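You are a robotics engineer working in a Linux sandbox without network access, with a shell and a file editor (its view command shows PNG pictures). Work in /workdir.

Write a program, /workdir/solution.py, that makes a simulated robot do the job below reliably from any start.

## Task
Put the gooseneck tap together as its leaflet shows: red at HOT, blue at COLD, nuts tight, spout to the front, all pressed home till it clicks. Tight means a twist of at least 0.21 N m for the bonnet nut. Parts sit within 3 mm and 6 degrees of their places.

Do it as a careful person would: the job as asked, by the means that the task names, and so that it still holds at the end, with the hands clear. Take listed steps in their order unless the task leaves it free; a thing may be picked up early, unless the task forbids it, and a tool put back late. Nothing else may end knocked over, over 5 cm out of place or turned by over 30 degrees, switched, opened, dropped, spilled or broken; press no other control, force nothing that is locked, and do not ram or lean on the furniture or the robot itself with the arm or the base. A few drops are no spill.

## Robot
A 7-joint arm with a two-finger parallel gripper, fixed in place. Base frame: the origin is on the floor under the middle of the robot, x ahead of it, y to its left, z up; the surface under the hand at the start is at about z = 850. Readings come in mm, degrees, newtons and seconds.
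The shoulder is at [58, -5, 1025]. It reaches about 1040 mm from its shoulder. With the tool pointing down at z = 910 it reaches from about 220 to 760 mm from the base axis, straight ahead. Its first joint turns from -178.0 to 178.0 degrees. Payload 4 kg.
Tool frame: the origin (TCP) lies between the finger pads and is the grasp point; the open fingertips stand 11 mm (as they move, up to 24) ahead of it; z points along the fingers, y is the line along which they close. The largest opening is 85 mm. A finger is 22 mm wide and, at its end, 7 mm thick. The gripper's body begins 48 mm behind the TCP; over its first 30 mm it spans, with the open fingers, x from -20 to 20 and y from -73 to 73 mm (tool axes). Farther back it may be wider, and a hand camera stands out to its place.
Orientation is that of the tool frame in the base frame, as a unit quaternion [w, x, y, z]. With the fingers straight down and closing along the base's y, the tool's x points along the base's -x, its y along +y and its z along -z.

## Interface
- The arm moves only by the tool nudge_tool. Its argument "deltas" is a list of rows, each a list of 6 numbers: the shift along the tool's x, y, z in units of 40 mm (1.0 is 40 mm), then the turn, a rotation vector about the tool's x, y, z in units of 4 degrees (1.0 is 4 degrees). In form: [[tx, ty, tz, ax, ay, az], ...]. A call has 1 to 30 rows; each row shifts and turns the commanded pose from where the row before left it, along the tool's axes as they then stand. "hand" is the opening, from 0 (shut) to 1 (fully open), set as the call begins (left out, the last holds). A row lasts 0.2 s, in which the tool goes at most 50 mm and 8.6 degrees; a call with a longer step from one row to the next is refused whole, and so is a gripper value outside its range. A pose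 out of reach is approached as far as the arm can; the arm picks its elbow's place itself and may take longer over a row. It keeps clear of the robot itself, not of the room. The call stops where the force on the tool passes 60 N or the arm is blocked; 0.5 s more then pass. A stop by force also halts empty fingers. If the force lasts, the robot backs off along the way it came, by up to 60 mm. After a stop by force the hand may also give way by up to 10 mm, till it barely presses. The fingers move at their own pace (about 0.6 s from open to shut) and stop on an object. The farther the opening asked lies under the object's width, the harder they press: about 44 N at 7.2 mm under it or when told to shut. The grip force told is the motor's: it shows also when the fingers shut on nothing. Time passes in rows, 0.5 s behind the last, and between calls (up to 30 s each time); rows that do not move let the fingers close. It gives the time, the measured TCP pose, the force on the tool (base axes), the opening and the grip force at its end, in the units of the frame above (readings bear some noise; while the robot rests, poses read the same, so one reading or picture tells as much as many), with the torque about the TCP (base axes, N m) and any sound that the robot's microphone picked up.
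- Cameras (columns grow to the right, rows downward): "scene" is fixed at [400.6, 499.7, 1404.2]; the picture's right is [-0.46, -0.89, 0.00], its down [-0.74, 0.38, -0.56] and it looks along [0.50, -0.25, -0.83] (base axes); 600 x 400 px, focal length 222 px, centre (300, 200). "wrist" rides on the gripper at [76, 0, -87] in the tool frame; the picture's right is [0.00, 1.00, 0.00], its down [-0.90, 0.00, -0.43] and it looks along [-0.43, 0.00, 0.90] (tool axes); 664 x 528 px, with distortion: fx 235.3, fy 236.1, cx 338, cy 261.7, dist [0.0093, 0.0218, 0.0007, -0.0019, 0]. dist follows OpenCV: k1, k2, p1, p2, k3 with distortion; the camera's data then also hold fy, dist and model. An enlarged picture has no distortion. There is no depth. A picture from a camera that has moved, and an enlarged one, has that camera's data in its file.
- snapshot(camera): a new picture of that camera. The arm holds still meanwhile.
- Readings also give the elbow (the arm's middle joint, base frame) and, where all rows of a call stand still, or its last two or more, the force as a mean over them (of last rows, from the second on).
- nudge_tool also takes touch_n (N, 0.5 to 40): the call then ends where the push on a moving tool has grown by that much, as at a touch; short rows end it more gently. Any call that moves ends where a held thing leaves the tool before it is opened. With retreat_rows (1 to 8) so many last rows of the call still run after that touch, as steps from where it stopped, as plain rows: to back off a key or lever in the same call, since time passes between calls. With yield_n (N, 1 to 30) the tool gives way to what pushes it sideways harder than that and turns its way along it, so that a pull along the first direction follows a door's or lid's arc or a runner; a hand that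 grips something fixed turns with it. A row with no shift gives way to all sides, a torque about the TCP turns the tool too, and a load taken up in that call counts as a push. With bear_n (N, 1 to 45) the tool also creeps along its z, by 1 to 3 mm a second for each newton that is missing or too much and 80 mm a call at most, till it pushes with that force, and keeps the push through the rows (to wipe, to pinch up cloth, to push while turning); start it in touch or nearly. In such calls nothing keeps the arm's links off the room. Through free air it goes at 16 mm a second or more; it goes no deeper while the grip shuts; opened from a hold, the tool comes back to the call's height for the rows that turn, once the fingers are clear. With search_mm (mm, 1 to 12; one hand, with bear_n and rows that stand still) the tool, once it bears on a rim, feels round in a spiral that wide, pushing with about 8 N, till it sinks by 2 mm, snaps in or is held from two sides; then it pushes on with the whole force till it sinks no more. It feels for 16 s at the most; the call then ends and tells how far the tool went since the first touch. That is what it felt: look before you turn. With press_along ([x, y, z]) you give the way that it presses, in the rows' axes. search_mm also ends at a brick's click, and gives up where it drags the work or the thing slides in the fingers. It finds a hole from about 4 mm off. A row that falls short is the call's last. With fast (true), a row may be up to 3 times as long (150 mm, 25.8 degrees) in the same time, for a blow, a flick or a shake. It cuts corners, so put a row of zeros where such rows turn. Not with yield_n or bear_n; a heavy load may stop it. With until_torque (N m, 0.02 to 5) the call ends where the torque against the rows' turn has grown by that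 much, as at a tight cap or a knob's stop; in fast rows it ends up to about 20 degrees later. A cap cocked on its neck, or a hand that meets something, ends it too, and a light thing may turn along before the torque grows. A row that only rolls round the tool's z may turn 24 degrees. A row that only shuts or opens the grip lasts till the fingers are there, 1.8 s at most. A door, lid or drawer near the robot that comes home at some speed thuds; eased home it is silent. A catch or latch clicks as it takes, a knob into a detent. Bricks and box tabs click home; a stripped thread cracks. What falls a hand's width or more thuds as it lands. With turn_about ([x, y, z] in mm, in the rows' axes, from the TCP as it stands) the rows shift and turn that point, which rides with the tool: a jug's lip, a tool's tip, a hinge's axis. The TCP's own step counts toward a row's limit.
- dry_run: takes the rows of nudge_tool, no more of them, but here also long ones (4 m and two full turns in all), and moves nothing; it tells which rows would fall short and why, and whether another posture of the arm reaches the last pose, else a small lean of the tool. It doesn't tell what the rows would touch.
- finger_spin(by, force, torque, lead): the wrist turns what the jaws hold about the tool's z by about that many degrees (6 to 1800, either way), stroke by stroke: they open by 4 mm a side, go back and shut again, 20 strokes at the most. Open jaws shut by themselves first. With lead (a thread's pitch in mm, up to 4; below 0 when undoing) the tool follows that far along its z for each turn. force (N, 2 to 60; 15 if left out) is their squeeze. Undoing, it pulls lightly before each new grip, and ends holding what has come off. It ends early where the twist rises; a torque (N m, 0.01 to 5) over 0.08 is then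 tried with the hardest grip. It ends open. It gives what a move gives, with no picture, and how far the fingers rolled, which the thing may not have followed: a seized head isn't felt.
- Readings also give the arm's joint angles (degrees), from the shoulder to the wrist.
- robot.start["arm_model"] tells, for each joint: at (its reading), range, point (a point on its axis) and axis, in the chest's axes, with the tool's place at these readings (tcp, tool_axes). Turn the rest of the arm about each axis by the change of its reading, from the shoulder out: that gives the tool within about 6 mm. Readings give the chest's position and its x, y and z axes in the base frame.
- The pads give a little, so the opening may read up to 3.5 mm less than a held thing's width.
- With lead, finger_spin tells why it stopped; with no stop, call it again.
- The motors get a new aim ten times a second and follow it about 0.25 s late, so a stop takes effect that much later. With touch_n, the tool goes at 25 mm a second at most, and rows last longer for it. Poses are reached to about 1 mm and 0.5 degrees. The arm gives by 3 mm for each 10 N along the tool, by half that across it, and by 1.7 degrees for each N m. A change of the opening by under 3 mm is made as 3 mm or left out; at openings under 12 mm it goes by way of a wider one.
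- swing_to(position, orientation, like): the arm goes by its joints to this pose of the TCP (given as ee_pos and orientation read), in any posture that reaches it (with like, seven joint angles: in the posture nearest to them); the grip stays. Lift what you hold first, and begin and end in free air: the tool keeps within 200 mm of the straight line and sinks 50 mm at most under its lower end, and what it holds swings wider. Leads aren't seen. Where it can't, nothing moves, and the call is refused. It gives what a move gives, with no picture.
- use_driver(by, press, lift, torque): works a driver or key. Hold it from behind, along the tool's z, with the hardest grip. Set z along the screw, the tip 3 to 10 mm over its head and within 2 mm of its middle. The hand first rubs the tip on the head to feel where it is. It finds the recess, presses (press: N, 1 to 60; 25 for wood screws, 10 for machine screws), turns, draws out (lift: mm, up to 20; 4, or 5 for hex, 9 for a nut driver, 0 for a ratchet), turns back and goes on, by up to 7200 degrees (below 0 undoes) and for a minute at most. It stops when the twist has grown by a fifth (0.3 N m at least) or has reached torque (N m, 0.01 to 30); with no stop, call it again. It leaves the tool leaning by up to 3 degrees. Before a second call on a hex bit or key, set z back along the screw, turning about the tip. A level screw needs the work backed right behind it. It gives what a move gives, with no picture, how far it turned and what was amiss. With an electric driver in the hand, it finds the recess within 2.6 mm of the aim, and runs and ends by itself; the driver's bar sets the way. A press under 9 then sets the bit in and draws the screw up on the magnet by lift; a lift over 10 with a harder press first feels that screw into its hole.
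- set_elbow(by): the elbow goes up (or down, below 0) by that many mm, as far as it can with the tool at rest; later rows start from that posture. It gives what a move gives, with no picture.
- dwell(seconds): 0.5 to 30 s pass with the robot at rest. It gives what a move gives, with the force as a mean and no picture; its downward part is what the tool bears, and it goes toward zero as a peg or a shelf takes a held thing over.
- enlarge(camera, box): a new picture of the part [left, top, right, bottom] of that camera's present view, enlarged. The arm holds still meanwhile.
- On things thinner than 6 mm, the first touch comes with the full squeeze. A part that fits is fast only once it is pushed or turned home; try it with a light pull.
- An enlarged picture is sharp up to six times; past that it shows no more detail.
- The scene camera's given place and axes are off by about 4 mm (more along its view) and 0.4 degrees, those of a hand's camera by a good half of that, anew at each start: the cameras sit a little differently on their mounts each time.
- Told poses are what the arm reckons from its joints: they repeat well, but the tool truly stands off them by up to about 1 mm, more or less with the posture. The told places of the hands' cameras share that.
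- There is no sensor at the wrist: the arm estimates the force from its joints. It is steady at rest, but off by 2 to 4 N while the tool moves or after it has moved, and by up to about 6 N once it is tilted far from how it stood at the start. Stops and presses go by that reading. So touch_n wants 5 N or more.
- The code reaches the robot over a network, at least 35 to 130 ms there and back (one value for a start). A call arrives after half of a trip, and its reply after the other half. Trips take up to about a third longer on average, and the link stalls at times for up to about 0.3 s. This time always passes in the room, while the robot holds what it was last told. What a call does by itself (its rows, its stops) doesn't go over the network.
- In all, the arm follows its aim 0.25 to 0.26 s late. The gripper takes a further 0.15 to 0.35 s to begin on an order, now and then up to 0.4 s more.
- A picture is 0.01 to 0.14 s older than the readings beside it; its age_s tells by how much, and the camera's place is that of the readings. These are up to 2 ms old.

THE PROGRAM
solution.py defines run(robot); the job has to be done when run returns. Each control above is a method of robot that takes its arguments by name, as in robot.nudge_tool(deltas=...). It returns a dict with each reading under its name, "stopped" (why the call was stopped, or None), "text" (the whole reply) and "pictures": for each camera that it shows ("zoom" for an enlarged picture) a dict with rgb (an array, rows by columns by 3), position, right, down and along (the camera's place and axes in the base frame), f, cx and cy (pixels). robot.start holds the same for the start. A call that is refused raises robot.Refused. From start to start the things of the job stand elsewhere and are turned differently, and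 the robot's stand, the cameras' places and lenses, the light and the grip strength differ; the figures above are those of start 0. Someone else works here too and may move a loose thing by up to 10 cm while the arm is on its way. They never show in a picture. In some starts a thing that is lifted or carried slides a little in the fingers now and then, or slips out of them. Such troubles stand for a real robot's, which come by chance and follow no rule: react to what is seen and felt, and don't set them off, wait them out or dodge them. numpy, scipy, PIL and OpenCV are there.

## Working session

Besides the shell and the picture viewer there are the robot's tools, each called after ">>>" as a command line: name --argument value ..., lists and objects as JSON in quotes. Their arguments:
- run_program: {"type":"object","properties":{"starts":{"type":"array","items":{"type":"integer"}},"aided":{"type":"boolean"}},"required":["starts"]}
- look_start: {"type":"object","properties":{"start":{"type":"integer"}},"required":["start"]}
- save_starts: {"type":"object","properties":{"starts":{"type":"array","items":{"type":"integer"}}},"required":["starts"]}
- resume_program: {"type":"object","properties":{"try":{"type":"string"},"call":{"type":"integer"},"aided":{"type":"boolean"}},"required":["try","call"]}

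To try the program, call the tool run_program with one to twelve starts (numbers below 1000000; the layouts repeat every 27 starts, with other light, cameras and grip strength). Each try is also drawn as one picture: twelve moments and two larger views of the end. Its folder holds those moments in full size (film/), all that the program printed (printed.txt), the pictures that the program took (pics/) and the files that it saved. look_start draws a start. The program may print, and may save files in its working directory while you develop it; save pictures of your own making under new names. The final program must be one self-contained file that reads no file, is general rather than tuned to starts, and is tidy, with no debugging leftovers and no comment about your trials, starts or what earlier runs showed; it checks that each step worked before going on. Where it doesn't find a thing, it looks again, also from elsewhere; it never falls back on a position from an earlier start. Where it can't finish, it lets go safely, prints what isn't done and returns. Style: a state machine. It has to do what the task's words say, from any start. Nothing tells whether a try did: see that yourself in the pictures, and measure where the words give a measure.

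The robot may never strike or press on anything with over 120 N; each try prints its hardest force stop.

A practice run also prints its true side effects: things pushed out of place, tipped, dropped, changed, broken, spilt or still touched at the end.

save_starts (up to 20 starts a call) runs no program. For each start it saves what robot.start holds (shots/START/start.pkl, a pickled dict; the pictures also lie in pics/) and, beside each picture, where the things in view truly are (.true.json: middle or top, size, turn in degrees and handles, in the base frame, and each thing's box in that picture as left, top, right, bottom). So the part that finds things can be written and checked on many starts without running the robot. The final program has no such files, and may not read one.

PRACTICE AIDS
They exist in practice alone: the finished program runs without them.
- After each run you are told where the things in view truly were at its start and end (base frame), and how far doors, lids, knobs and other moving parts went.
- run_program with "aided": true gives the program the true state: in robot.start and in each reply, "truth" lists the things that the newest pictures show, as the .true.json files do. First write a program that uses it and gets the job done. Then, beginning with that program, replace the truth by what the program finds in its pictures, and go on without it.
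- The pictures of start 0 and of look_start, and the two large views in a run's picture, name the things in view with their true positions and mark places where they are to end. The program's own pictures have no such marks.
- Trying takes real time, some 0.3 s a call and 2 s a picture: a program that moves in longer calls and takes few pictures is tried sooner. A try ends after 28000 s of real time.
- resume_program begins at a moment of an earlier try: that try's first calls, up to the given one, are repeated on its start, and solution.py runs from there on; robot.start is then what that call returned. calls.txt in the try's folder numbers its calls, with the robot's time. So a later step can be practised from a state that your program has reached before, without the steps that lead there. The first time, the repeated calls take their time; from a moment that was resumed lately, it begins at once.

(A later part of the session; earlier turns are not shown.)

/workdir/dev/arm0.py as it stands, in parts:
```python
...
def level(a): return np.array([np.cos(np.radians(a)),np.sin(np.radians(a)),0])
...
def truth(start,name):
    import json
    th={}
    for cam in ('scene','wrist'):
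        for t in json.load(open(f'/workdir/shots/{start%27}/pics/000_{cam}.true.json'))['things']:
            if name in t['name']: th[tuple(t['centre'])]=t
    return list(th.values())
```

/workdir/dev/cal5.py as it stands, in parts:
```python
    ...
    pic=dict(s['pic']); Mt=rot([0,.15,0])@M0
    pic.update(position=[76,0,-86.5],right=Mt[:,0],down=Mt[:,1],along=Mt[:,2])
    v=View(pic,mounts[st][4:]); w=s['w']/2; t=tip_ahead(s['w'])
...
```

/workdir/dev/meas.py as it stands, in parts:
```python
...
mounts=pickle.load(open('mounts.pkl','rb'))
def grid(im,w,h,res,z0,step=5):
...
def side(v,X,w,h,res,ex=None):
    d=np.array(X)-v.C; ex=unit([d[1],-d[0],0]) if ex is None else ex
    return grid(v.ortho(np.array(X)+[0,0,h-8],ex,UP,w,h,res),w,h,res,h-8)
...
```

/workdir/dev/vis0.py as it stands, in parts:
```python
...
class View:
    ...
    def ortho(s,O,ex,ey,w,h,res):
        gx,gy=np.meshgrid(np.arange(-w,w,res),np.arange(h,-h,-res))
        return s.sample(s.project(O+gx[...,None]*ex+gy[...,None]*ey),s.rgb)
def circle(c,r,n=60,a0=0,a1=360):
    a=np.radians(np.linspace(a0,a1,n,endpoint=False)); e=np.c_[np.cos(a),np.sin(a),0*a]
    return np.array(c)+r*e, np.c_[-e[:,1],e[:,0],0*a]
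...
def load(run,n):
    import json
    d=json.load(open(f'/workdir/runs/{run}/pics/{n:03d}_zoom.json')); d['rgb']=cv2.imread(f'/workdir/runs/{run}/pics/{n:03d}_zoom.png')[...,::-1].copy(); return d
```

View /workdir/dev/m1.png

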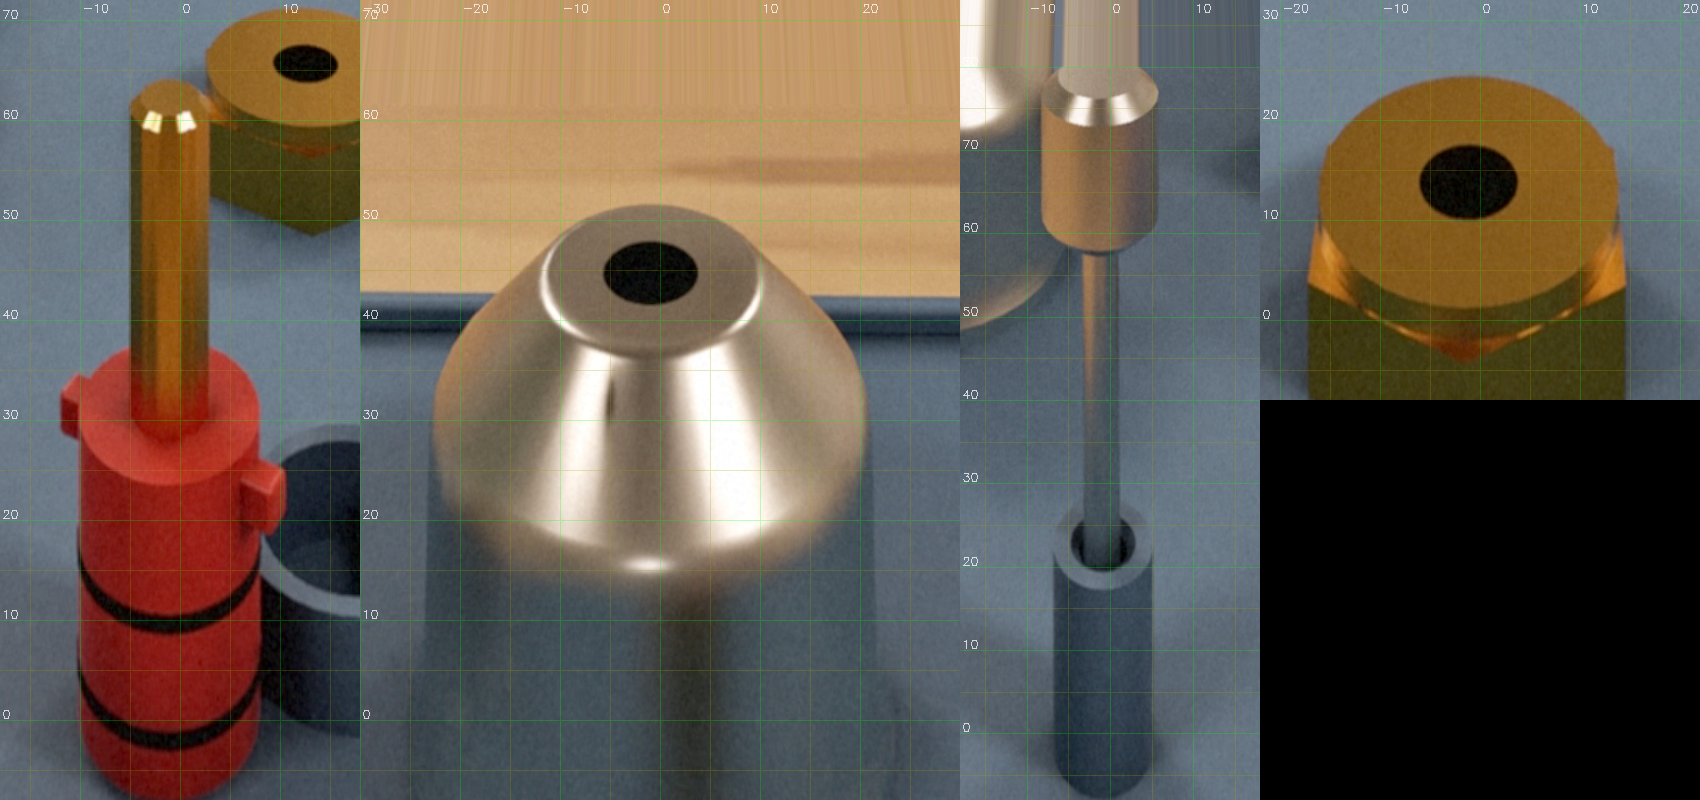

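View /workdir/dev/m2.png

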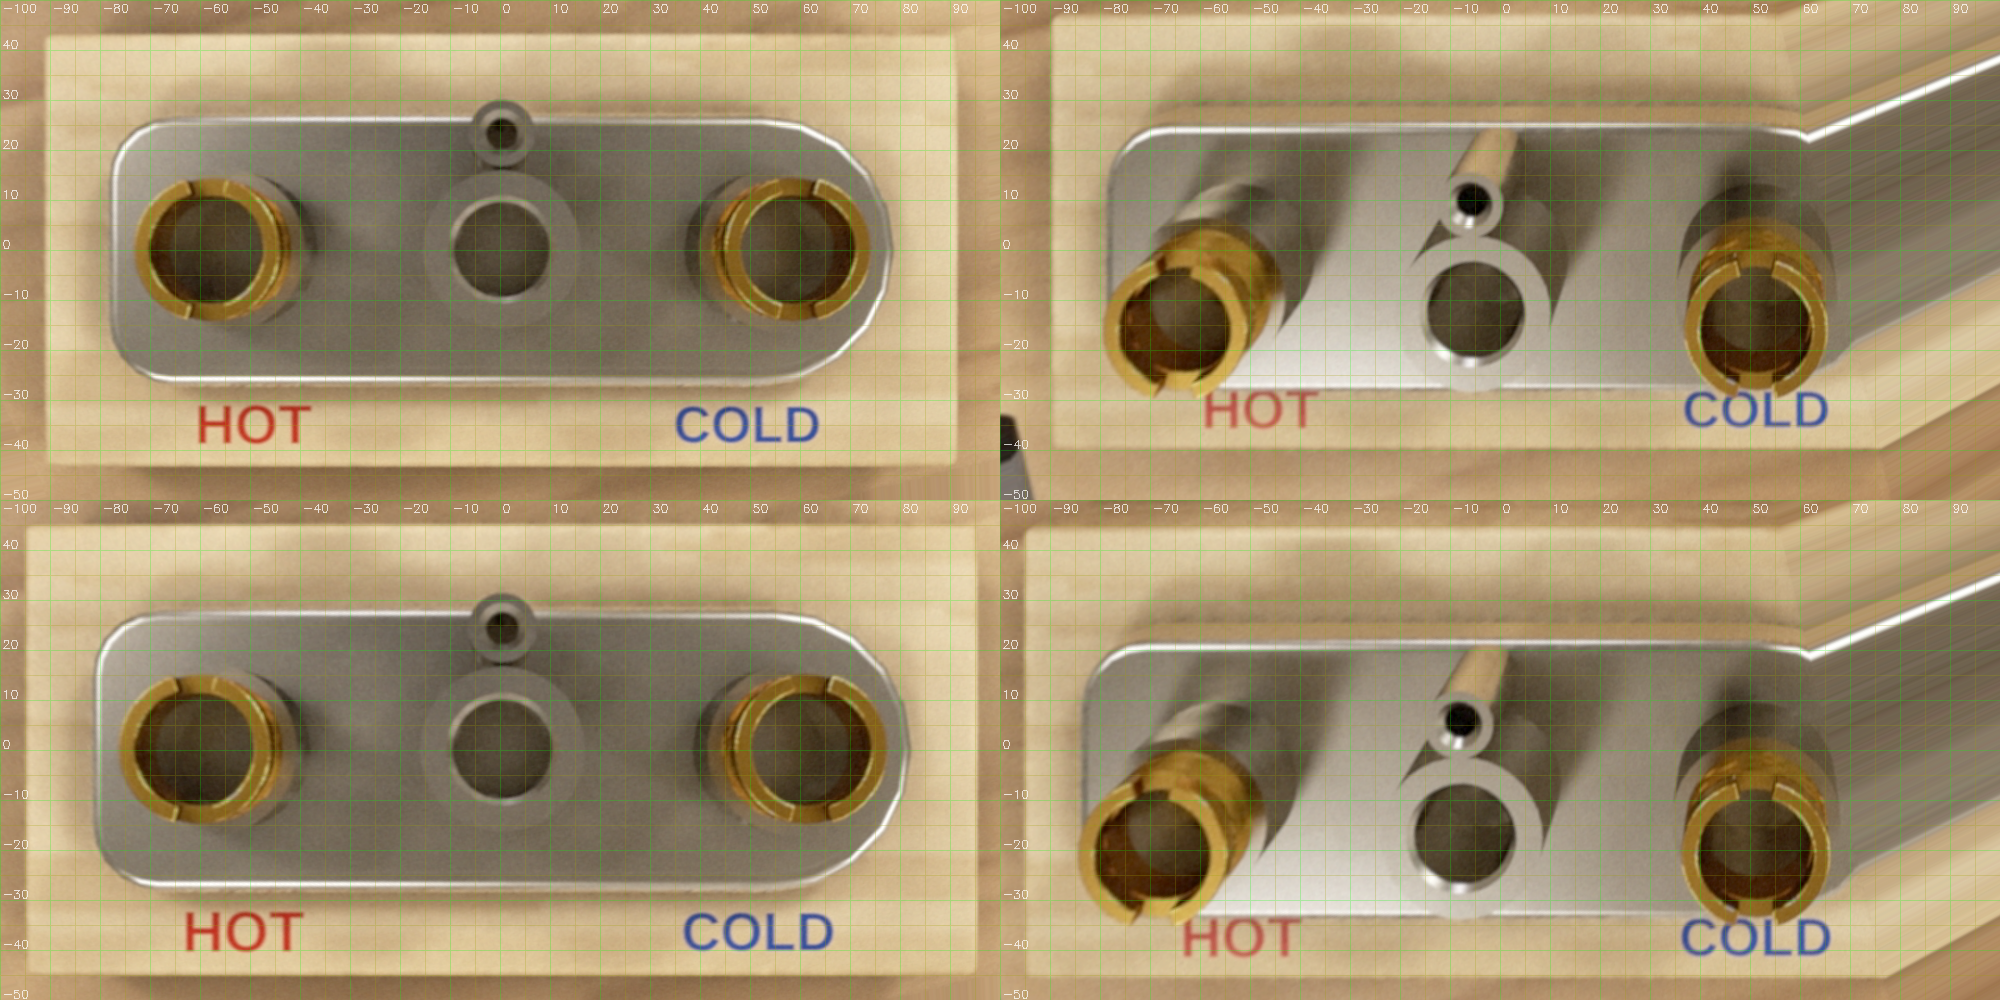

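```bash
cd /workdir/dev; cat > meas2.py <<'E'
from meas import *
m=mounts[0]; off=np.array([2.4,.3,2.8])
V=lambda n:View(load('004_start0',n),m[4:])
ims=[side(V(73),off+[532,-97,855],55,78,.2,level(93)),side(V(58),off+[449,-11,855],30,25,.1),grid(V(56).ortho(off+[449,-11,869],level(-143),level(-53),32,32,.1),32,32,.1,0),grid(V(63).ortho(off+[608,-10,864],level(-90),level(0),12,12,.07),12,12,.07,0)]
h=max(i.shape[0] for i in ims)
ims[1]=np.vstack([ims[1],np.pad(ims[3],((0,0),(0,600-ims[3].shape[1]),(0,0)))]); h=max(i.shape[0] for i in ims)
cv2.imwrite('m1.png',np.hstack([np.pad(i,((0,h-i.shape[0]),(0,0),(0,0))) for i in ims[:3]]))
E
python3 meas2.py
```

```text
(no output)
```

View /workdir/dev/m1.png

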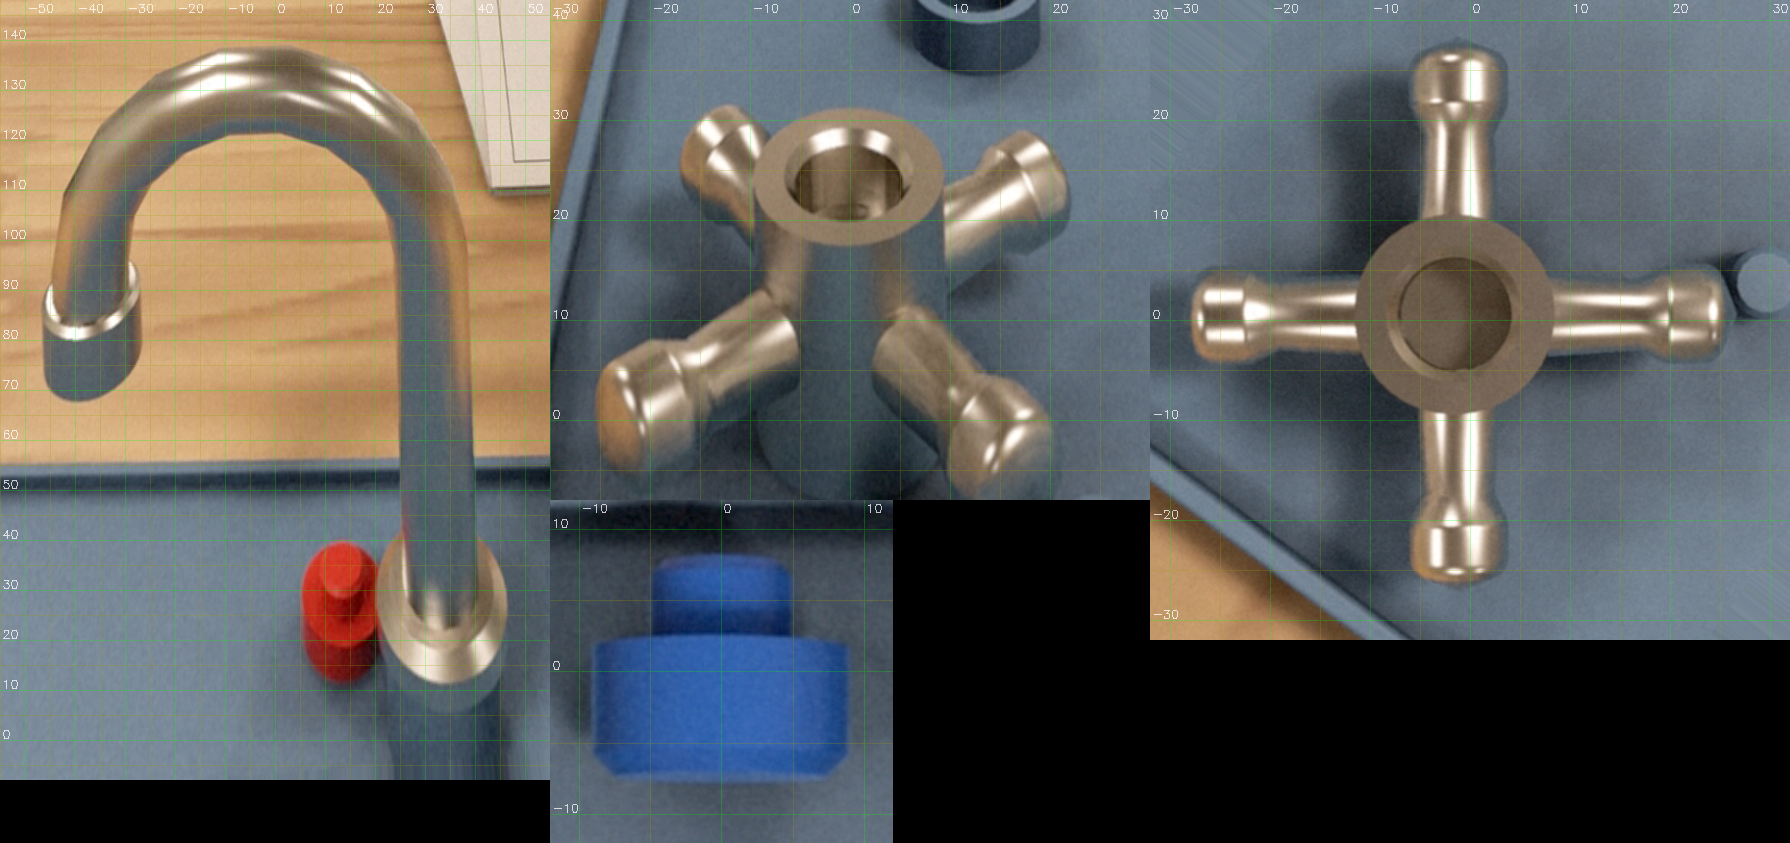

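```bash
mkdir -p /workdir/src; cd /workdir/src; cat > a_geometry.py <<'E'
"""Assembles the gooseneck tap in the order of its leaflet.

Parts are found by fitting their edges in pictures of the hand camera, carried on paths that are
checked against a model of the bench, and pressed or screwed home by feel. The job itself is the
state machine in class Job. Lengths are in mm, angles in degrees and forces in newtons.
"""
import functools
import itertools

import cv2
import numpy as np
from scipy.optimize import least_squares
from scipy.spatial.transform import Rotation

# ---------------------------------------------------------------------------------------------
# Geometry
# ---------------------------------------------------------------------------------------------

X_AXIS, Y_AXIS, UP = np.eye(3)


def norm(v):
    return np.linalg.norm(v, axis=-1)


def unit(v):
    v = np.asarray(v, float)
    return v / np.maximum(norm(v), 1e-9)[..., None]


def rot(vector):
    return Rotation.from_rotvec(np.array(vector, float), degrees=True).as_matrix()


def rotvec(R):
    return Rotation.from_matrix(R).as_rotvec(degrees=True)


def wrap(angle, period=360):
    return (angle + period / 2) % period - period / 2


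def heading(v):
    return np.degrees(np.arctan2(v[1], v[0]))


def level(angle):
    """The horizontal unit vector(s) at that heading."""
    a = np.radians(angle)
    return np.stack([np.cos(a), np.sin(a), 0 * a], -1)


def angle_between(a, b):
    return np.degrees(np.arccos(np.clip(unit(a) @ unit(b), -1, 1)))


def rotation_onto(a, b):
    """The least rotation that takes direction a to direction b."""
    axis = np.cross(a, b)
    return rot(unit(axis if norm(axis) > 1e-9 else X_AXIS) * angle_between(a, b))


def pointing_down(yaw, pitch=0):
    """Tool axes with the fingers down, then pitched toward the heading `yaw`."""
    return rot(UP * yaw) @ rot(-Y_AXIS * pitch) @ np.diag([-1., 1., -1.])


def disc(radius, step):
    """A horizontal grid of shifts within a radius."""
    ticks = np.arange(-int(radius / step), int(radius / step) + 1) * step
    grid = np.array([(x, y, 0.) for x in ticks for y in ticks])
    return grid[norm(grid) <= radius + 1e-6]


class Pose:
    def __init__(self, p=(0, 0, 0), R=np.eye(3)):
        self.p, self.R = np.array(p, float), R

    def __matmul__(self, other):
        if isinstance(other, Pose):
            return Pose(self.p + self.R @ other.p, self.R @ other.R)
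        return np.asarray(other) @ self.R.T + self.p

    def local(self, points):
        return (points - self.p) @ self.R

    def inverse(self):
        return Pose(-self.p @ self.R, self.R.T)

    def shifted(self, v):
        return Pose(self.p + v, self.R)

    def turned(self, R, about=None):
        about = self.p if about is None else about
        return Pose(about + R @ (self.p - about), R @ self.R)

    @property
    def axis(self):
        return self.R[:, 2]

    @property
    def yaw(self):
        return heading(self.R[:, 1]) - 90

    @property
    def tilt(self):
        return angle_between(self.axis, UP)


def spun(angle, p=(0, 0, 0)):
    return Pose(p, rot(UP * angle))


def polyline(corners, spacing=1.5):
    """Points along straight edges, with their tangents."""
    points, tangents = [], []
    for a, b in zip(np.array(corners[:-1], float), np.array(corners[1:], float)):
        n = max(1, int(norm(b - a) / spacing))
        points.append(a + (b - a) * ((np.arange(n) + .5) / n)[:, None])
        tangents.append(np.tile(unit(b - a), (n, 1)))
    return np.vstack(points), np.vstack(tangents)


def joined(curves):
    curves = list(curves) + [(np.zeros((0, 3)), np.zeros((0, 3)))]
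    return np.vstack([c[0] for c in curves]), np.vstack([c[1] for c in curves])


class Box:
    """A box that hides and obstructs, but has no edges to be matched."""

    def __init__(self, xs, ys, zs, frame=Pose()):
        spans = np.sort(np.array([xs, ys, zs], float))
        self.half = (spans[:, 1] - spans[:, 0]) / 2
        self.frame = frame @ Pose(spans.mean(1))
        self.corners = self.frame @ (np.array(list(itertools.product((-1, 1), repeat=3))) * self.half)
        self.paint = None

    def contains(self, points):
        return (np.abs(self.frame.local(points)) < self.half).all(-1)

    def edges(self, eye):
        return []

    def surface(self, spacing):
        ticks = [np.linspace(-h, h, int(2 * h / spacing / 1.5) + 2) for h in self.half]
        grid = np.stack(np.meshgrid(*ticks), -1).reshape(-1, 3)
        return self.frame @ grid[(np.abs(grid) > self.half - 1e-6).any(1)]


class Turned:
    """A solid of revolution, or a prism of `sides` flats, given by its (radius, height) profile.

    The profile runs up the outside and on into the bore. `rims` are the indices of its corners
    that show as edges."""
    CELL = 0.1

    def __init__(self, profile, rims=(), at=(0, 0, 0), axis=UP, sides=0, paint=None):
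        self.profile = np.array(profile, float)
        self.frame = Pose(at, rotation_onto(UP, unit(axis)))
        self.sides, self.paint = sides, paint
        self.foot = self.profile[:, 1].min() - 1
        outline = [(-1, profile[0][1])] + list(profile) + [(-1, profile[-1][1])]
        outline = np.round((np.array(outline) - (0, self.foot)) / self.CELL).astype(np.int32)
        section = cv2.fillPoly(np.zeros(outline.max(0)[::-1] + 10, np.uint8), [outline], 1)
        self.section = cv2.erode(section, np.ones((5, 5), np.uint8)) > 0
        self.creases = [self.ring(*profile[i]) for i in rims]
        if sides:
            (r, low), (_, high) = profile[0], profile[1]
            self.creases += [polyline([c + UP * low, c + UP * high]) for c in self.polygon(r)[1:]]

    def polygon(self, r):
        return level((np.arange(self.sides + 1) + .5) * 360 / self.sides) * r / np.cos(np.pi / self.sides)

    def ring(self, r, h, spacing=1.2):
        if self.sides:
            return polyline(self.polygon(r) + UP * h, spacing)
        angles = np.linspace(0, 360, max(8, int(2 * np.pi * r / spacing)), endpoint=False)
        return level(angles) * r + UP * h, level(angles + 90)

    def contains(self, points):
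        q = self.frame.local(points)
        if self.sides:
            r = (q @ level(np.arange(self.sides) * 360 / self.sides).T).max(-1)
        else:
            r = np.hypot(q[..., 0], q[..., 1])
        rows, columns = self.section.shape
        return self.section[np.clip((q[..., 2] - self.foot) / self.CELL, 0, rows - 1).astype(int),
                            np.minimum(r / self.CELL, columns - 1).astype(int)]

    def edges(self, eye):
        """Creases, and the outlines of the walls as they are seen from `eye`."""
        curves, eye = list(self.creases), self.frame.local(eye)
        for (r0, h0), (r1, h1) in zip(self.profile[:-1], self.profile[1:]):
            if h1 - h0 < 3 or self.sides:
                continue
            cosine = (r0 + (r1 - r0) / (h1 - h0) * (eye[2] - h0)) / max(norm(eye[:2]), 1e-6)
            if abs(cosine) < 0.97:
                for side in (-1, 1):
                    out = level(heading(eye) + side * np.degrees(np.arccos(cosine)))
                    curves.append(polyline([out * r0 + UP * h0, out * r1 + UP * h1]))
        return [(self.frame @ p, t @ self.frame.R.T) for p, t in curves]

    def surface(self, spacing):
        rings = [self.ring(r, h, spacing)[0] for r, h in self.profile]
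        for a, b in zip(self.profile[:-1], self.profile[1:]):
            steps = np.linspace(a, b, int(norm(b - a) / spacing) + 2)[1:-1]
            rings += [self.ring(r, h, spacing)[0] for r, h in steps]
        return self.frame @ np.vstack(rings)


class Shape:
    """A rigid thing made of solids, with further edges given as lines."""

    def __init__(self, solids, lines=()):
        self.solids, self.lines = solids, list(lines)
        self.surface = np.vstack([s.surface(4) for s in solids])
        self.middle = (self.surface.min(0) + self.surface.max(0)) / 2
        self.radius = norm(self.surface - self.middle).max()

    def contains(self, points):
        return np.any([s.contains(points) for s in self.solids], 0)

    def edges(self, eye):
        return joined(self.lines + [c for s in self.solids for c in s.edges(eye)])
E
cat > b_models.py <<'E'


# ---------------------------------------------------------------------------------------------
# The parts of the tap, and the hand. A part's z axis points up when it is assembled. The tap
# body's x runs from HOT to COLD, and its front is toward -y.
# ---------------------------------------------------------------------------------------------

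SEAT_SPACING = 51
GUIDE_OFFSET = 20.5
TRAY_FLOOR = 5


def body_shape():
    seat = [(15, 40), (15, 58), (12.4, 58), (12.4, 70), (9.7, 70), (9.7, 42)]
    solids = [Turned(seat, (3, 4), at=(side * SEAT_SPACING, 0, 0)) for side in (-1, 1)]
    solids += [Turned([(14, 40), (14, 64), (9.4, 64), (8.4, 63), (8.4, 42)], (1, 3)),
               Turned([(5.9, 40), (5.9, 66), (3.9, 66), (2.7, 65), (2.7, 42)], (1, 3), at=(0, GUIDE_OFFSET, 0)),
               Box((-95, 95), (-45, 45), (0, 27.5)), Box((-70, 60), (-25, 25), (27.5, 39))]
    plate = [polyline([(-64, y, 40), (50, y, 40)], 3) for y in (-26, 26)] + [polyline([(-78, -12, 40), (-78, 12, 40)], 3)]
    block = polyline([(-95, -45, 28), (95, -45, 28), (95, 45, 28), (-95, 45, 28), (-95, -45, 28)], 6)
    return Shape(solids, plate + [block])


def cartridge_shape(colour):
    lugs = [Turned([(2, 8.5), (2, 12)], (1,), at=(0, 0, 27), axis=side * Y_AXIS, sides=4, paint=colour)
            for side in (-1, 1)]
    return Shape([Turned([(8, 0), (9, 1), (9, 30)], (2,), paint=colour),
                  Turned([(3.9, 30), (3.9, 60.8), (2.9, 62)], (1, 2), paint="metal")] + lugs)


def handle_shape():
    arm = [(3.6, 9), (3.2, 18.5), (4.7, 21.5), (4.7, 25.5), (2.5, 27.6)]
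    hub = Turned([(10, 0), (10, 24), (6.6, 24), (5.5, 23), (5.5, 18)], (1, 3), paint="metal")
    return Shape([hub] + [Turned(arm, at=(0, 0, 14), axis=level(a), paint="metal") for a in (0., 90., 180., 270.)])


def spout_shape():
    bend = [np.array([0, -34 + 34 * np.cos(a), 99 + 34 * np.sin(a)]) for a in np.linspace(0, np.pi, 10)]
    solids = [Turned([(8, 0), (8, 22), (13, 22), (13, 27), (9, 30), (7, 30), (7, 99)], (3, 4)),
              Turned([(9, 77), (9, 89), (7, 90), (7, 99)], (0, 1), at=(0, -68, 0))]
    return Shape(solids + [Turned([(7, 0), (7, norm(b - a))], at=a, axis=b - a, paint="metal")
                           for a, b in zip(bend[:-1], bend[1:])])


def button_shape(colour):
    return Shape([Turned([(4.3, 0), (5, .7), (5, 5), (9, 5), (9, 13.5), (7.5, 15)], (1, 3, 4, 5), paint=colour)])


BODY = body_shape()
NUT = Shape([Turned([(15, 0), (15, 10.5)], (0, 1), sides=6),
             Turned([(14.5, 10.5), (14.5, 14), (4.8, 14), (4.8, 10.6)], (1, 2), paint="metal")])
BELL = Shape([Turned([(23, 0), (21.5, 3), (21.5, 30), (10.5, 45), (4.7, 45), (4.7, 40)], (2, 3, 4), paint="metal")])
ROD = Shape([Turned([(2.2, 0), (2.2, 60), (7, 63), (7, 76), (5, 78)], (3, 4), paint="metal")])
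HANDLE, SPOUT = handle_shape(), spout_shape()

CAMERA_AT = np.array([76, 0, -86.5])
CAMERA_AXES = np.array([[0, 1, 0], [-.9003, 0, -.4352], [-.4352, 0, .9003]]).T
FULL_OPENING = 85
PAD_HALF_WIDTH = 11


def fingertip(opening):
    """How far the fingertips stand ahead of the TCP; they move on an arc."""
    return np.sqrt(57.5 ** 2 - (opening / 2 - 5.7) ** 2) - 33


class Hand:
    """The gripper, its camera and the wrist as boxes in the tool frame."""

    def __init__(self, opening):
        w, tip = opening / 2, fingertip(opening)
        self.solids = [Box((-20, 20), (-38, 38), (-80, -48)), Box((-38, 38), (-38, 38), (-140, -76)),
                       Box((-58, -30), (-17, 17), (-135, -98)), Box((-47, 47), (-47, 47), (-355, -136)),
                       Box((-22, 22), (-22, 22), (-25, 1), Pose(CAMERA_AT, CAMERA_AXES)),
                       Box((30, 85), (-12, 12), (-135, -98)), Box((40, 100), (-47, 47), (-185, -140))]
        for s in (-1, 1):
            self.solids += [Box((-11, 11), (s * w, s * (w + 7.5)), (tip - 38, tip)),
                            Box((-8, 8), (s * w, s * (w + 16)), (tip - 38, tip - 7)),
                            Box((-14, 14), (s * w, s * (w + 24)), (tip - 55, tip - 32)),
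                            Box((-20, 20), (s * w, s * min(w + 34, 73)), (-80, tip - 44)),
                            Box((-14, 14), (s * 30, s * 70), (-92, tip - 64))]
        self.corners = np.vstack([b.corners for b in self.solids])
        self.axes = np.hstack([b.frame.R for b in self.solids])
        self.centres = np.hstack([b.frame.p @ b.frame.R for b in self.solids])
        self.halves = np.hstack([b.half for b in self.solids])
        self.middle, self.radius = np.zeros(3), 120

    def contains(self, points):
        return np.any([b.contains(points) for b in self.solids], 0)

    def distance(self, points):
        """The least distance of these points from the hand; below zero inside of it."""
        if not len(points):
            return np.inf
        beyond = (np.abs(points @ self.axes - self.centres) - self.halves).reshape(-1, 3)
        worst = np.maximum(np.maximum(beyond[:, 0], beyond[:, 1]), beyond[:, 2])
        least = worst.min()
        return least if least <= 0 else norm(np.maximum(beyond[worst <= least * 1.74], 0)).min()


@functools.lru_cache(None)
def hand_at(opening):
    return Hand(opening)
E
cat > c_vision.py <<'E'


# ---------------------------------------------------------------------------------------------
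# Vision: edges of a shape are matched with edges in pictures
# ---------------------------------------------------------------------------------------------

class View:
    """An undistorted picture, with the pose of its camera and of the tool when it was taken."""

    def __init__(self, picture, camera, tool, opening):
        self.rgb, self.f = picture["rgb"], picture["f"]
        self.centre = np.array([picture["cx"], picture["cy"]])
        self.size = np.array(self.rgb.shape[1::-1])
        self.camera, self.tool, self.hand = camera, tool, hand_at(round(opening))
        self.image = np.sqrt(self.rgb.astype(np.float32) * 255)
        self.smooth = cv2.GaussianBlur(self.image, (0, 0), 1.0)
        self.fields = {}

    def project(self, points):
        q = self.camera.local(points)
        return self.centre + self.f * q[..., :2] / np.maximum(q[..., 2:], 1)

    def on_level(self, pixels, z):
        """Where the rays through these pixels meet the height z."""
        flat = (np.asarray(pixels, float) - self.centre) / self.f
        rays = np.concatenate([flat, np.ones_like(flat[..., :1])], -1) @ self.camera.R.T
        return self.camera.p + rays * (z - self.camera.p[2]) / np.minimum(rays[..., 2:], -1e-3)

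    def inside(self, pixels, margin=4):
        return ((pixels > margin) & (pixels < self.size - 1 - margin)).all(-1)

    def pixels_per_mm(self, point):
        return self.f / max(self.camera.local(point)[2], 1)

    @staticmethod
    def sample(image, pixels):
        flat = pixels.reshape(-1, 2).astype(np.float32)
        padded = np.pad(flat, ((0, -len(flat) % 1024), (0, 0))).reshape(-1, 1024, 2)
        values = cv2.remap(image, padded, None, cv2.INTER_LINEAR, borderMode=cv2.BORDER_REPLICATE)
        return values.reshape(padded.size // 2, -1)[:len(flat)].reshape(pixels.shape[:-1] + image.shape[2:])

    def field(self, blur):
        """The doubled direction of the edges at each pixel, near unit length on a clear edge."""
        blur = 2 ** (round(2 * np.log2(max(blur, 0.7))) / 2)
        if blur not in self.fields:
            image = cv2.GaussianBlur(self.image, (0, 0), blur)
            gx, gy = (cv2.Sobel(image, cv2.CV_32F, *d) * (blur + 0.7) / 8 for d in ((1, 0), (0, 1)))
            xx, yy, xy = (gx * gx).sum(2), (gy * gy).sum(2), (gx * gy).sum(2)
            self.fields[blur] = (np.dstack([xx - yy, 2 * xy]) / (xx + yy + 60)[..., None]).astype(np.float32)
        return self.fields[blur]

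    @functools.cached_property
    def paints(self):
        """For each paint, how much each pixel looks like it, from 0 to 1."""
        r, g, b = np.log(cv2.GaussianBlur(self.rgb.astype(np.float32), (0, 0), 1.0) + 8).transpose(2, 0, 1)
        return {"red": np.clip((r - g - 0.65 - np.maximum(g - b - 0.3, 0)) / 0.3, 0, 1),
                "blue": np.clip((b - g - 0.33) / 0.15, 0, 1),
                "metal": np.clip((r - b + 0.1) / 0.15, 0, 1)}

    def directions(self, points, tangents):
        pixels = self.project(points)
        return pixels, unit(self.project(points + 0.1 * tangents) - pixels)

    def shows(self, points, things):
        """Which points lie in the picture, hidden neither by the hand nor by one of `things`."""
        seen = self.inside(self.project(points))
        rays = unit(self.camera.p - points)
        steps = np.r_[np.arange(0.8, 12, 1.2), np.arange(12, 50, 2.5), np.arange(50, 150, 5)]
        samples = points[:, None] + rays[:, None] * steps[:, None]
        for shape, pose in list(things) + [(self.hand, self.tool)]:
            near = seen[:, None] & (norm(samples - pose @ shape.middle) < shape.radius + 1)
            near &= steps < norm(self.camera.p - points)[:, None] - 30
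            if near.any():
                seen[np.nonzero(near)[0][shape.contains(pose.local(samples[near]))]] = False
        return seen

    def visible_edges(self, shape, pose, others=()):
        """Points and tangents, in the shape's own frame, of the edges that this view shows."""
        points, tangents = shape.edges(pose.local(self.camera.p))
        seen = self.shows(pose @ points, [(shape, pose), *others])
        return points[seen], tangents[seen]

    def agreement(self, points, tangents, shifts, blur):
        """For each shift of these edges: their summed support in the picture, and their number."""
        along = self.directions(points + shifts.mean(0), tangents)[1]
        pixels = self.project(points + shifts[:, None])
        found = self.sample(self.field(blur * self.pixels_per_mm(points.mean(0) + shifts.mean(0))), pixels)
        support = found[..., 0] * (along[:, 1] ** 2 - along[:, 0] ** 2) - found[..., 1] * 2 * along.prod(1)
        inside = self.inside(pixels)
        return (support * inside).sum(1), inside.sum(1)

    def nearest_edges(self, points, tangents, reach):
        """Searches across each edge; gives the pixels found, the normals and the edges' weights."""
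        pixels, along = self.directions(points, tangents)
        normals = np.c_[-along[:, 1], along[:, 0]]
        steps = np.arange(-reach - 1.5, reach + 1.6, 0.5)
        across = pixels[:, None] + steps[:, None] * normals[:, None]
        profile = sum(self.sample(self.smooth, across + d * along[:, None]) for d in (-1.5, 0, 1.5)) / 3
        slope, steps = norm(profile[:, 2:] - profile[:, :-2]), steps[2:-2]
        before, here, after = slope[:, :-2], slope[:, 1:-1], slope[:, 2:]
        merit = np.where((here >= before) & (here > after), np.sqrt(here) / (1 + (steps / reach) ** 2), 0)
        best = np.arange(len(points)), merit.argmax(1)
        bend = np.minimum(before[best] - 2 * here[best] + after[best], -1e-6)
        offset = steps[best[1]] + np.clip(0.25 * (before[best] - after[best]) / bend, -0.5, 0.5)
        weight = np.clip((here[best] - 2) / 6, 0, 1) * (merit[best] > 0) * self.inside(pixels)
        return pixels + offset[:, None] * normals, normals, weight


def match(shape, pose, views, shifts, blur, others=(), limit=None):
    """How well the shape fits the views at each shift: about 0 by chance, toward 1 where it is."""
    total, count = np.zeros(len(shifts)), np.zeros(len(shifts))
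    for view in views:
        points, tangents = view.visible_edges(shape, pose, others)
        stride = len(points) // limit + 1 if limit else 1
        if len(points):
            support, number = view.agreement(pose @ points[::stride], tangents[::stride] @ pose.R.T, shifts, blur)
            total, count = total + support, count + number
    return total / np.maximum(count, max(0.6 * count.max(), 15))


def quality(shape, pose, views, others=()):
    return match(shape, pose, views, np.zeros((1, 3)), 0.2, others)[0]


def paint_share(shape, pose, views, others=()):
    """The share of the shape's painted faces that has the expected colour in the views."""
    values = []
    for view in views:
        for paint in {s.paint for s in shape.solids} - {None}:
            points = pose @ np.vstack([s.surface(3) for s in shape.solids if s.paint == paint])
            points = points[view.shows(points, [(shape, pose), *others])]
            if len(points):
                values.append(view.sample(view.paints[paint], view.project(points)))
    return np.concatenate(values).mean() if values else 0.


def refine(shape, pose, views, spread, others=(), reaches=(1.5, 1, 0.6, 0.4), expected=None):
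    """Fits the pose to the edges near it. `spread` tells how far it may be from the `expected`
    pose: three lengths along and three angles about that pose's own axes."""
    expected = expected or pose
    prior = np.kron(np.eye(2), expected.R.T) / np.array(spread, float)[:, None]
    for reach in reaches:
        rows, errors = [], []
        for view in views:
            points, tangents = view.visible_edges(shape, pose, others)
            if len(points) < 5:
                continue
            points, scale = pose @ points, view.pixels_per_mm(pose @ shape.middle)
            found, normals, weight = view.nearest_edges(points, tangents @ pose.R.T, max(reach * scale, 1.5))
            pixels = view.project(points)
            slopes = np.stack([((view.project(points + 0.01 * e) - pixels) * normals).sum(1) for e in np.eye(3)], 1)
            slopes *= 100 / scale
            weight = np.sqrt(weight * min(1, 40 / len(points))) / np.hypot(0.1, 0.5 / scale)
            rows.append(np.c_[slopes, np.radians(np.cross(points - pose.p, slopes)), weight])
            errors.append(((found - pixels) * normals).sum(1) / scale)
        if not rows:
            break
        rows, errors, step = np.vstack(rows), np.concatenate(errors), np.zeros(6)
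        away = prior @ np.r_[expected.p - pose.p, rotvec(expected.R @ pose.R.T)]
        for width in (0.7 * reach, 0.4 * reach, 0.3 * reach, 0.3 * reach):
            weight = rows[:, 6] / np.hypot(1, (errors - rows[:, :6] @ step) / width)
            step = np.linalg.lstsq(np.vstack([rows[:, :6] * weight[:, None], prior]),
                                   np.r_[errors * weight, away], rcond=None)[0]
        pose = pose.turned(rot(step[3:])).shifted(step[:3])
    return pose


def search(shape, guesses, views, radius, step, others=(), keep=1):
    """The best horizontal shifts of the guessed poses within a radius, as (score, pose)."""
    shifts, found = disc(radius, step), []
    for guess in guesses:
        scores = match(shape, guess, views, shifts, 0.45 * step, others, limit=150)
        found.append((scores.max(), guess.shifted(shifts[scores.argmax()])))
    return sorted(found, key=lambda f: -f[0])[:keep]
E
cd ../dev; cat > base.py <<'E'
import pickle,sys,glob,json,time
for f in sorted(glob.glob('/workdir/src/[a-y]_*.py')): exec(compile(open(f).read(),f,'exec'))
np.set_printoptions(precision=2,suppress=True,linewidth=170)
def draw(v,items,scale=2,crop=True,m=25,others=(),txt=''):
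    im=cv2.resize(np.ascontiguousarray(v.rgb[...,::-1]),None,fx=scale,fy=scale,interpolation=cv2.INTER_CUBIC); A=[]
    for sh,pose in items:
        U=(v.project(pose@v.visible_edges(sh,pose,others)[0])+.5)*scale-.5; A.append(U)
        for u in U: cv2.circle(im,(int(u[0]*16),int(u[1]*16)),int(8*scale+4),(0,255,0),-1,cv2.LINE_AA,4)
    U=np.vstack(A) if A else []
    if crop and len(U):
        lo=np.maximum(U.min(0)-m,0).astype(int); hi=(U.max(0)+m).astype(int); im=im[lo[1]:hi[1],lo[0]:hi[0]].copy()
    return im
def sheet(ims,cols,out,size=None,txt=None):
    if size: ims=[cv2.resize(i,None,fx=size/max(i.shape[:2]),fy=size/max(i.shape[:2]),interpolation=cv2.INTER_AREA) if i.size else np.zeros((9,9,3),np.uint8) for i in ims]
    h=max(i.shape[0] for i in ims); w=max(i.shape[1] for i in ims); M=np.zeros(((len(ims)+cols-1)//cols*h,cols*w,3),np.uint8)
    for k,i in enumerate(ims):
        M[k//cols*h:k//cols*h+i.shape[0],k%cols*w:k%cols*w+i.shape[1]]=i
        if txt: cv2.putText(M,str(txt[k]),(k%cols*w+3,k//cols*h+14),0,.45,(0,255,255),1)
    cv2.imwrite(out,M)
def loadpic(run,n):
    d=json.load(open(f'/workdir/runs/{run}/pics/{n:03d}_zoom.json')); d['rgb']=cv2.imread(f'/workdir/runs/{run}/pics/{n:03d}_zoom.png')[...,::-1].copy(); return d
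def mkview(pic,mount,off,w=85):
    told=Pose(np.array(pic['position'])-off,np.array([pic['right'],pic['down'],pic['along']]).T)
    return View(pic,told@Pose(mount[:3],rot(mount[3:])),told@Pose(CAMERA_AT,CAMERA_AXES).inverse(),w)
def truth(start,name):
    th={}
    for cam in ('scene','wrist'):
        for t in json.load(open(f'/workdir/shots/{start%27}/pics/000_{cam}.true.json'))['things']:
            if name in t['name']: th[tuple(t['centre'])]=t
    return list(th.values())
E
cat > t1.py <<'E'
from base import *
m=pickle.load(open('mounts.pkl','rb'))[0]
V=lambda n:mkview(loadpic('004_start0',n),m[4:],np.array([2.2,.1,2.8]))
ims=[];txt=[]
for sh,ns,p,yaw in ((BODY,(12,14),[548,195,850],61),(cartridge_shape('red'),(19,22),[414,434,855],151),(BELL,(34,36),[568,507,855],0),(NUT,(41,43),[500,415,855],-90),(ROD,(48,50),[460,560,855],0),(HANDLE,(56,58),[449,-11,855],-143),(SPOUT,(70,73),[530,-65,855],3)):
    t=time.time(); vs=[V(n) for n in ns]; g=spun(yaw,p)
    s,g=search(sh,[g],vs,6,1)[0]
    g=refine(sh,g,vs,(9,9,3,3,3,5),reaches=(2.5,1.5,1,.6,.4))
    print(round(s,2),g.p,g.yaw.round(1),g.axis*57.3,quality(sh,g,vs).round(2),np.round(paint_share(sh,g,vs),2),round(time.time()-t,2),len(sh.surface))
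    ims+=[draw(v,[(sh,g)]) for v in vs]
sheet(ims,5,'m1.png',400)
E
python3 t1.py
```

```text
0.67 [550.21 195.71 849.77] 60.9 [-0.53  0.09 57.3 ] 0.68 0.0 0.46 3191
0.66 [416.   435.3  855.29] -209.2 [-1.45  0.03 57.28] 0.58 0.88 0.28 234
0.62 [571.84 508.26 853.73] 0.0 [-3.06 -0.38 57.22] 0.57 0.51 0.26 449
0.67 [501.68 416.12 854.07] -90.5 [-2.05 -0.36 57.26] 0.63 1.0 0.27 185
0.43 [461.58 561.27 854.74] 0.0 [ 1.14  0.05 57.29] 0.55 0.28 0.22 202
0.5 [449.65 -10.25 854.57] -143.3 [ 2.8  -0.47 57.23] 0.42 0.64 0.29 410
0.54 [531.69 -62.82 855.96] 2.1 [ 0.07 -1.48 57.28] 0.52 0.87 0.37 851
```

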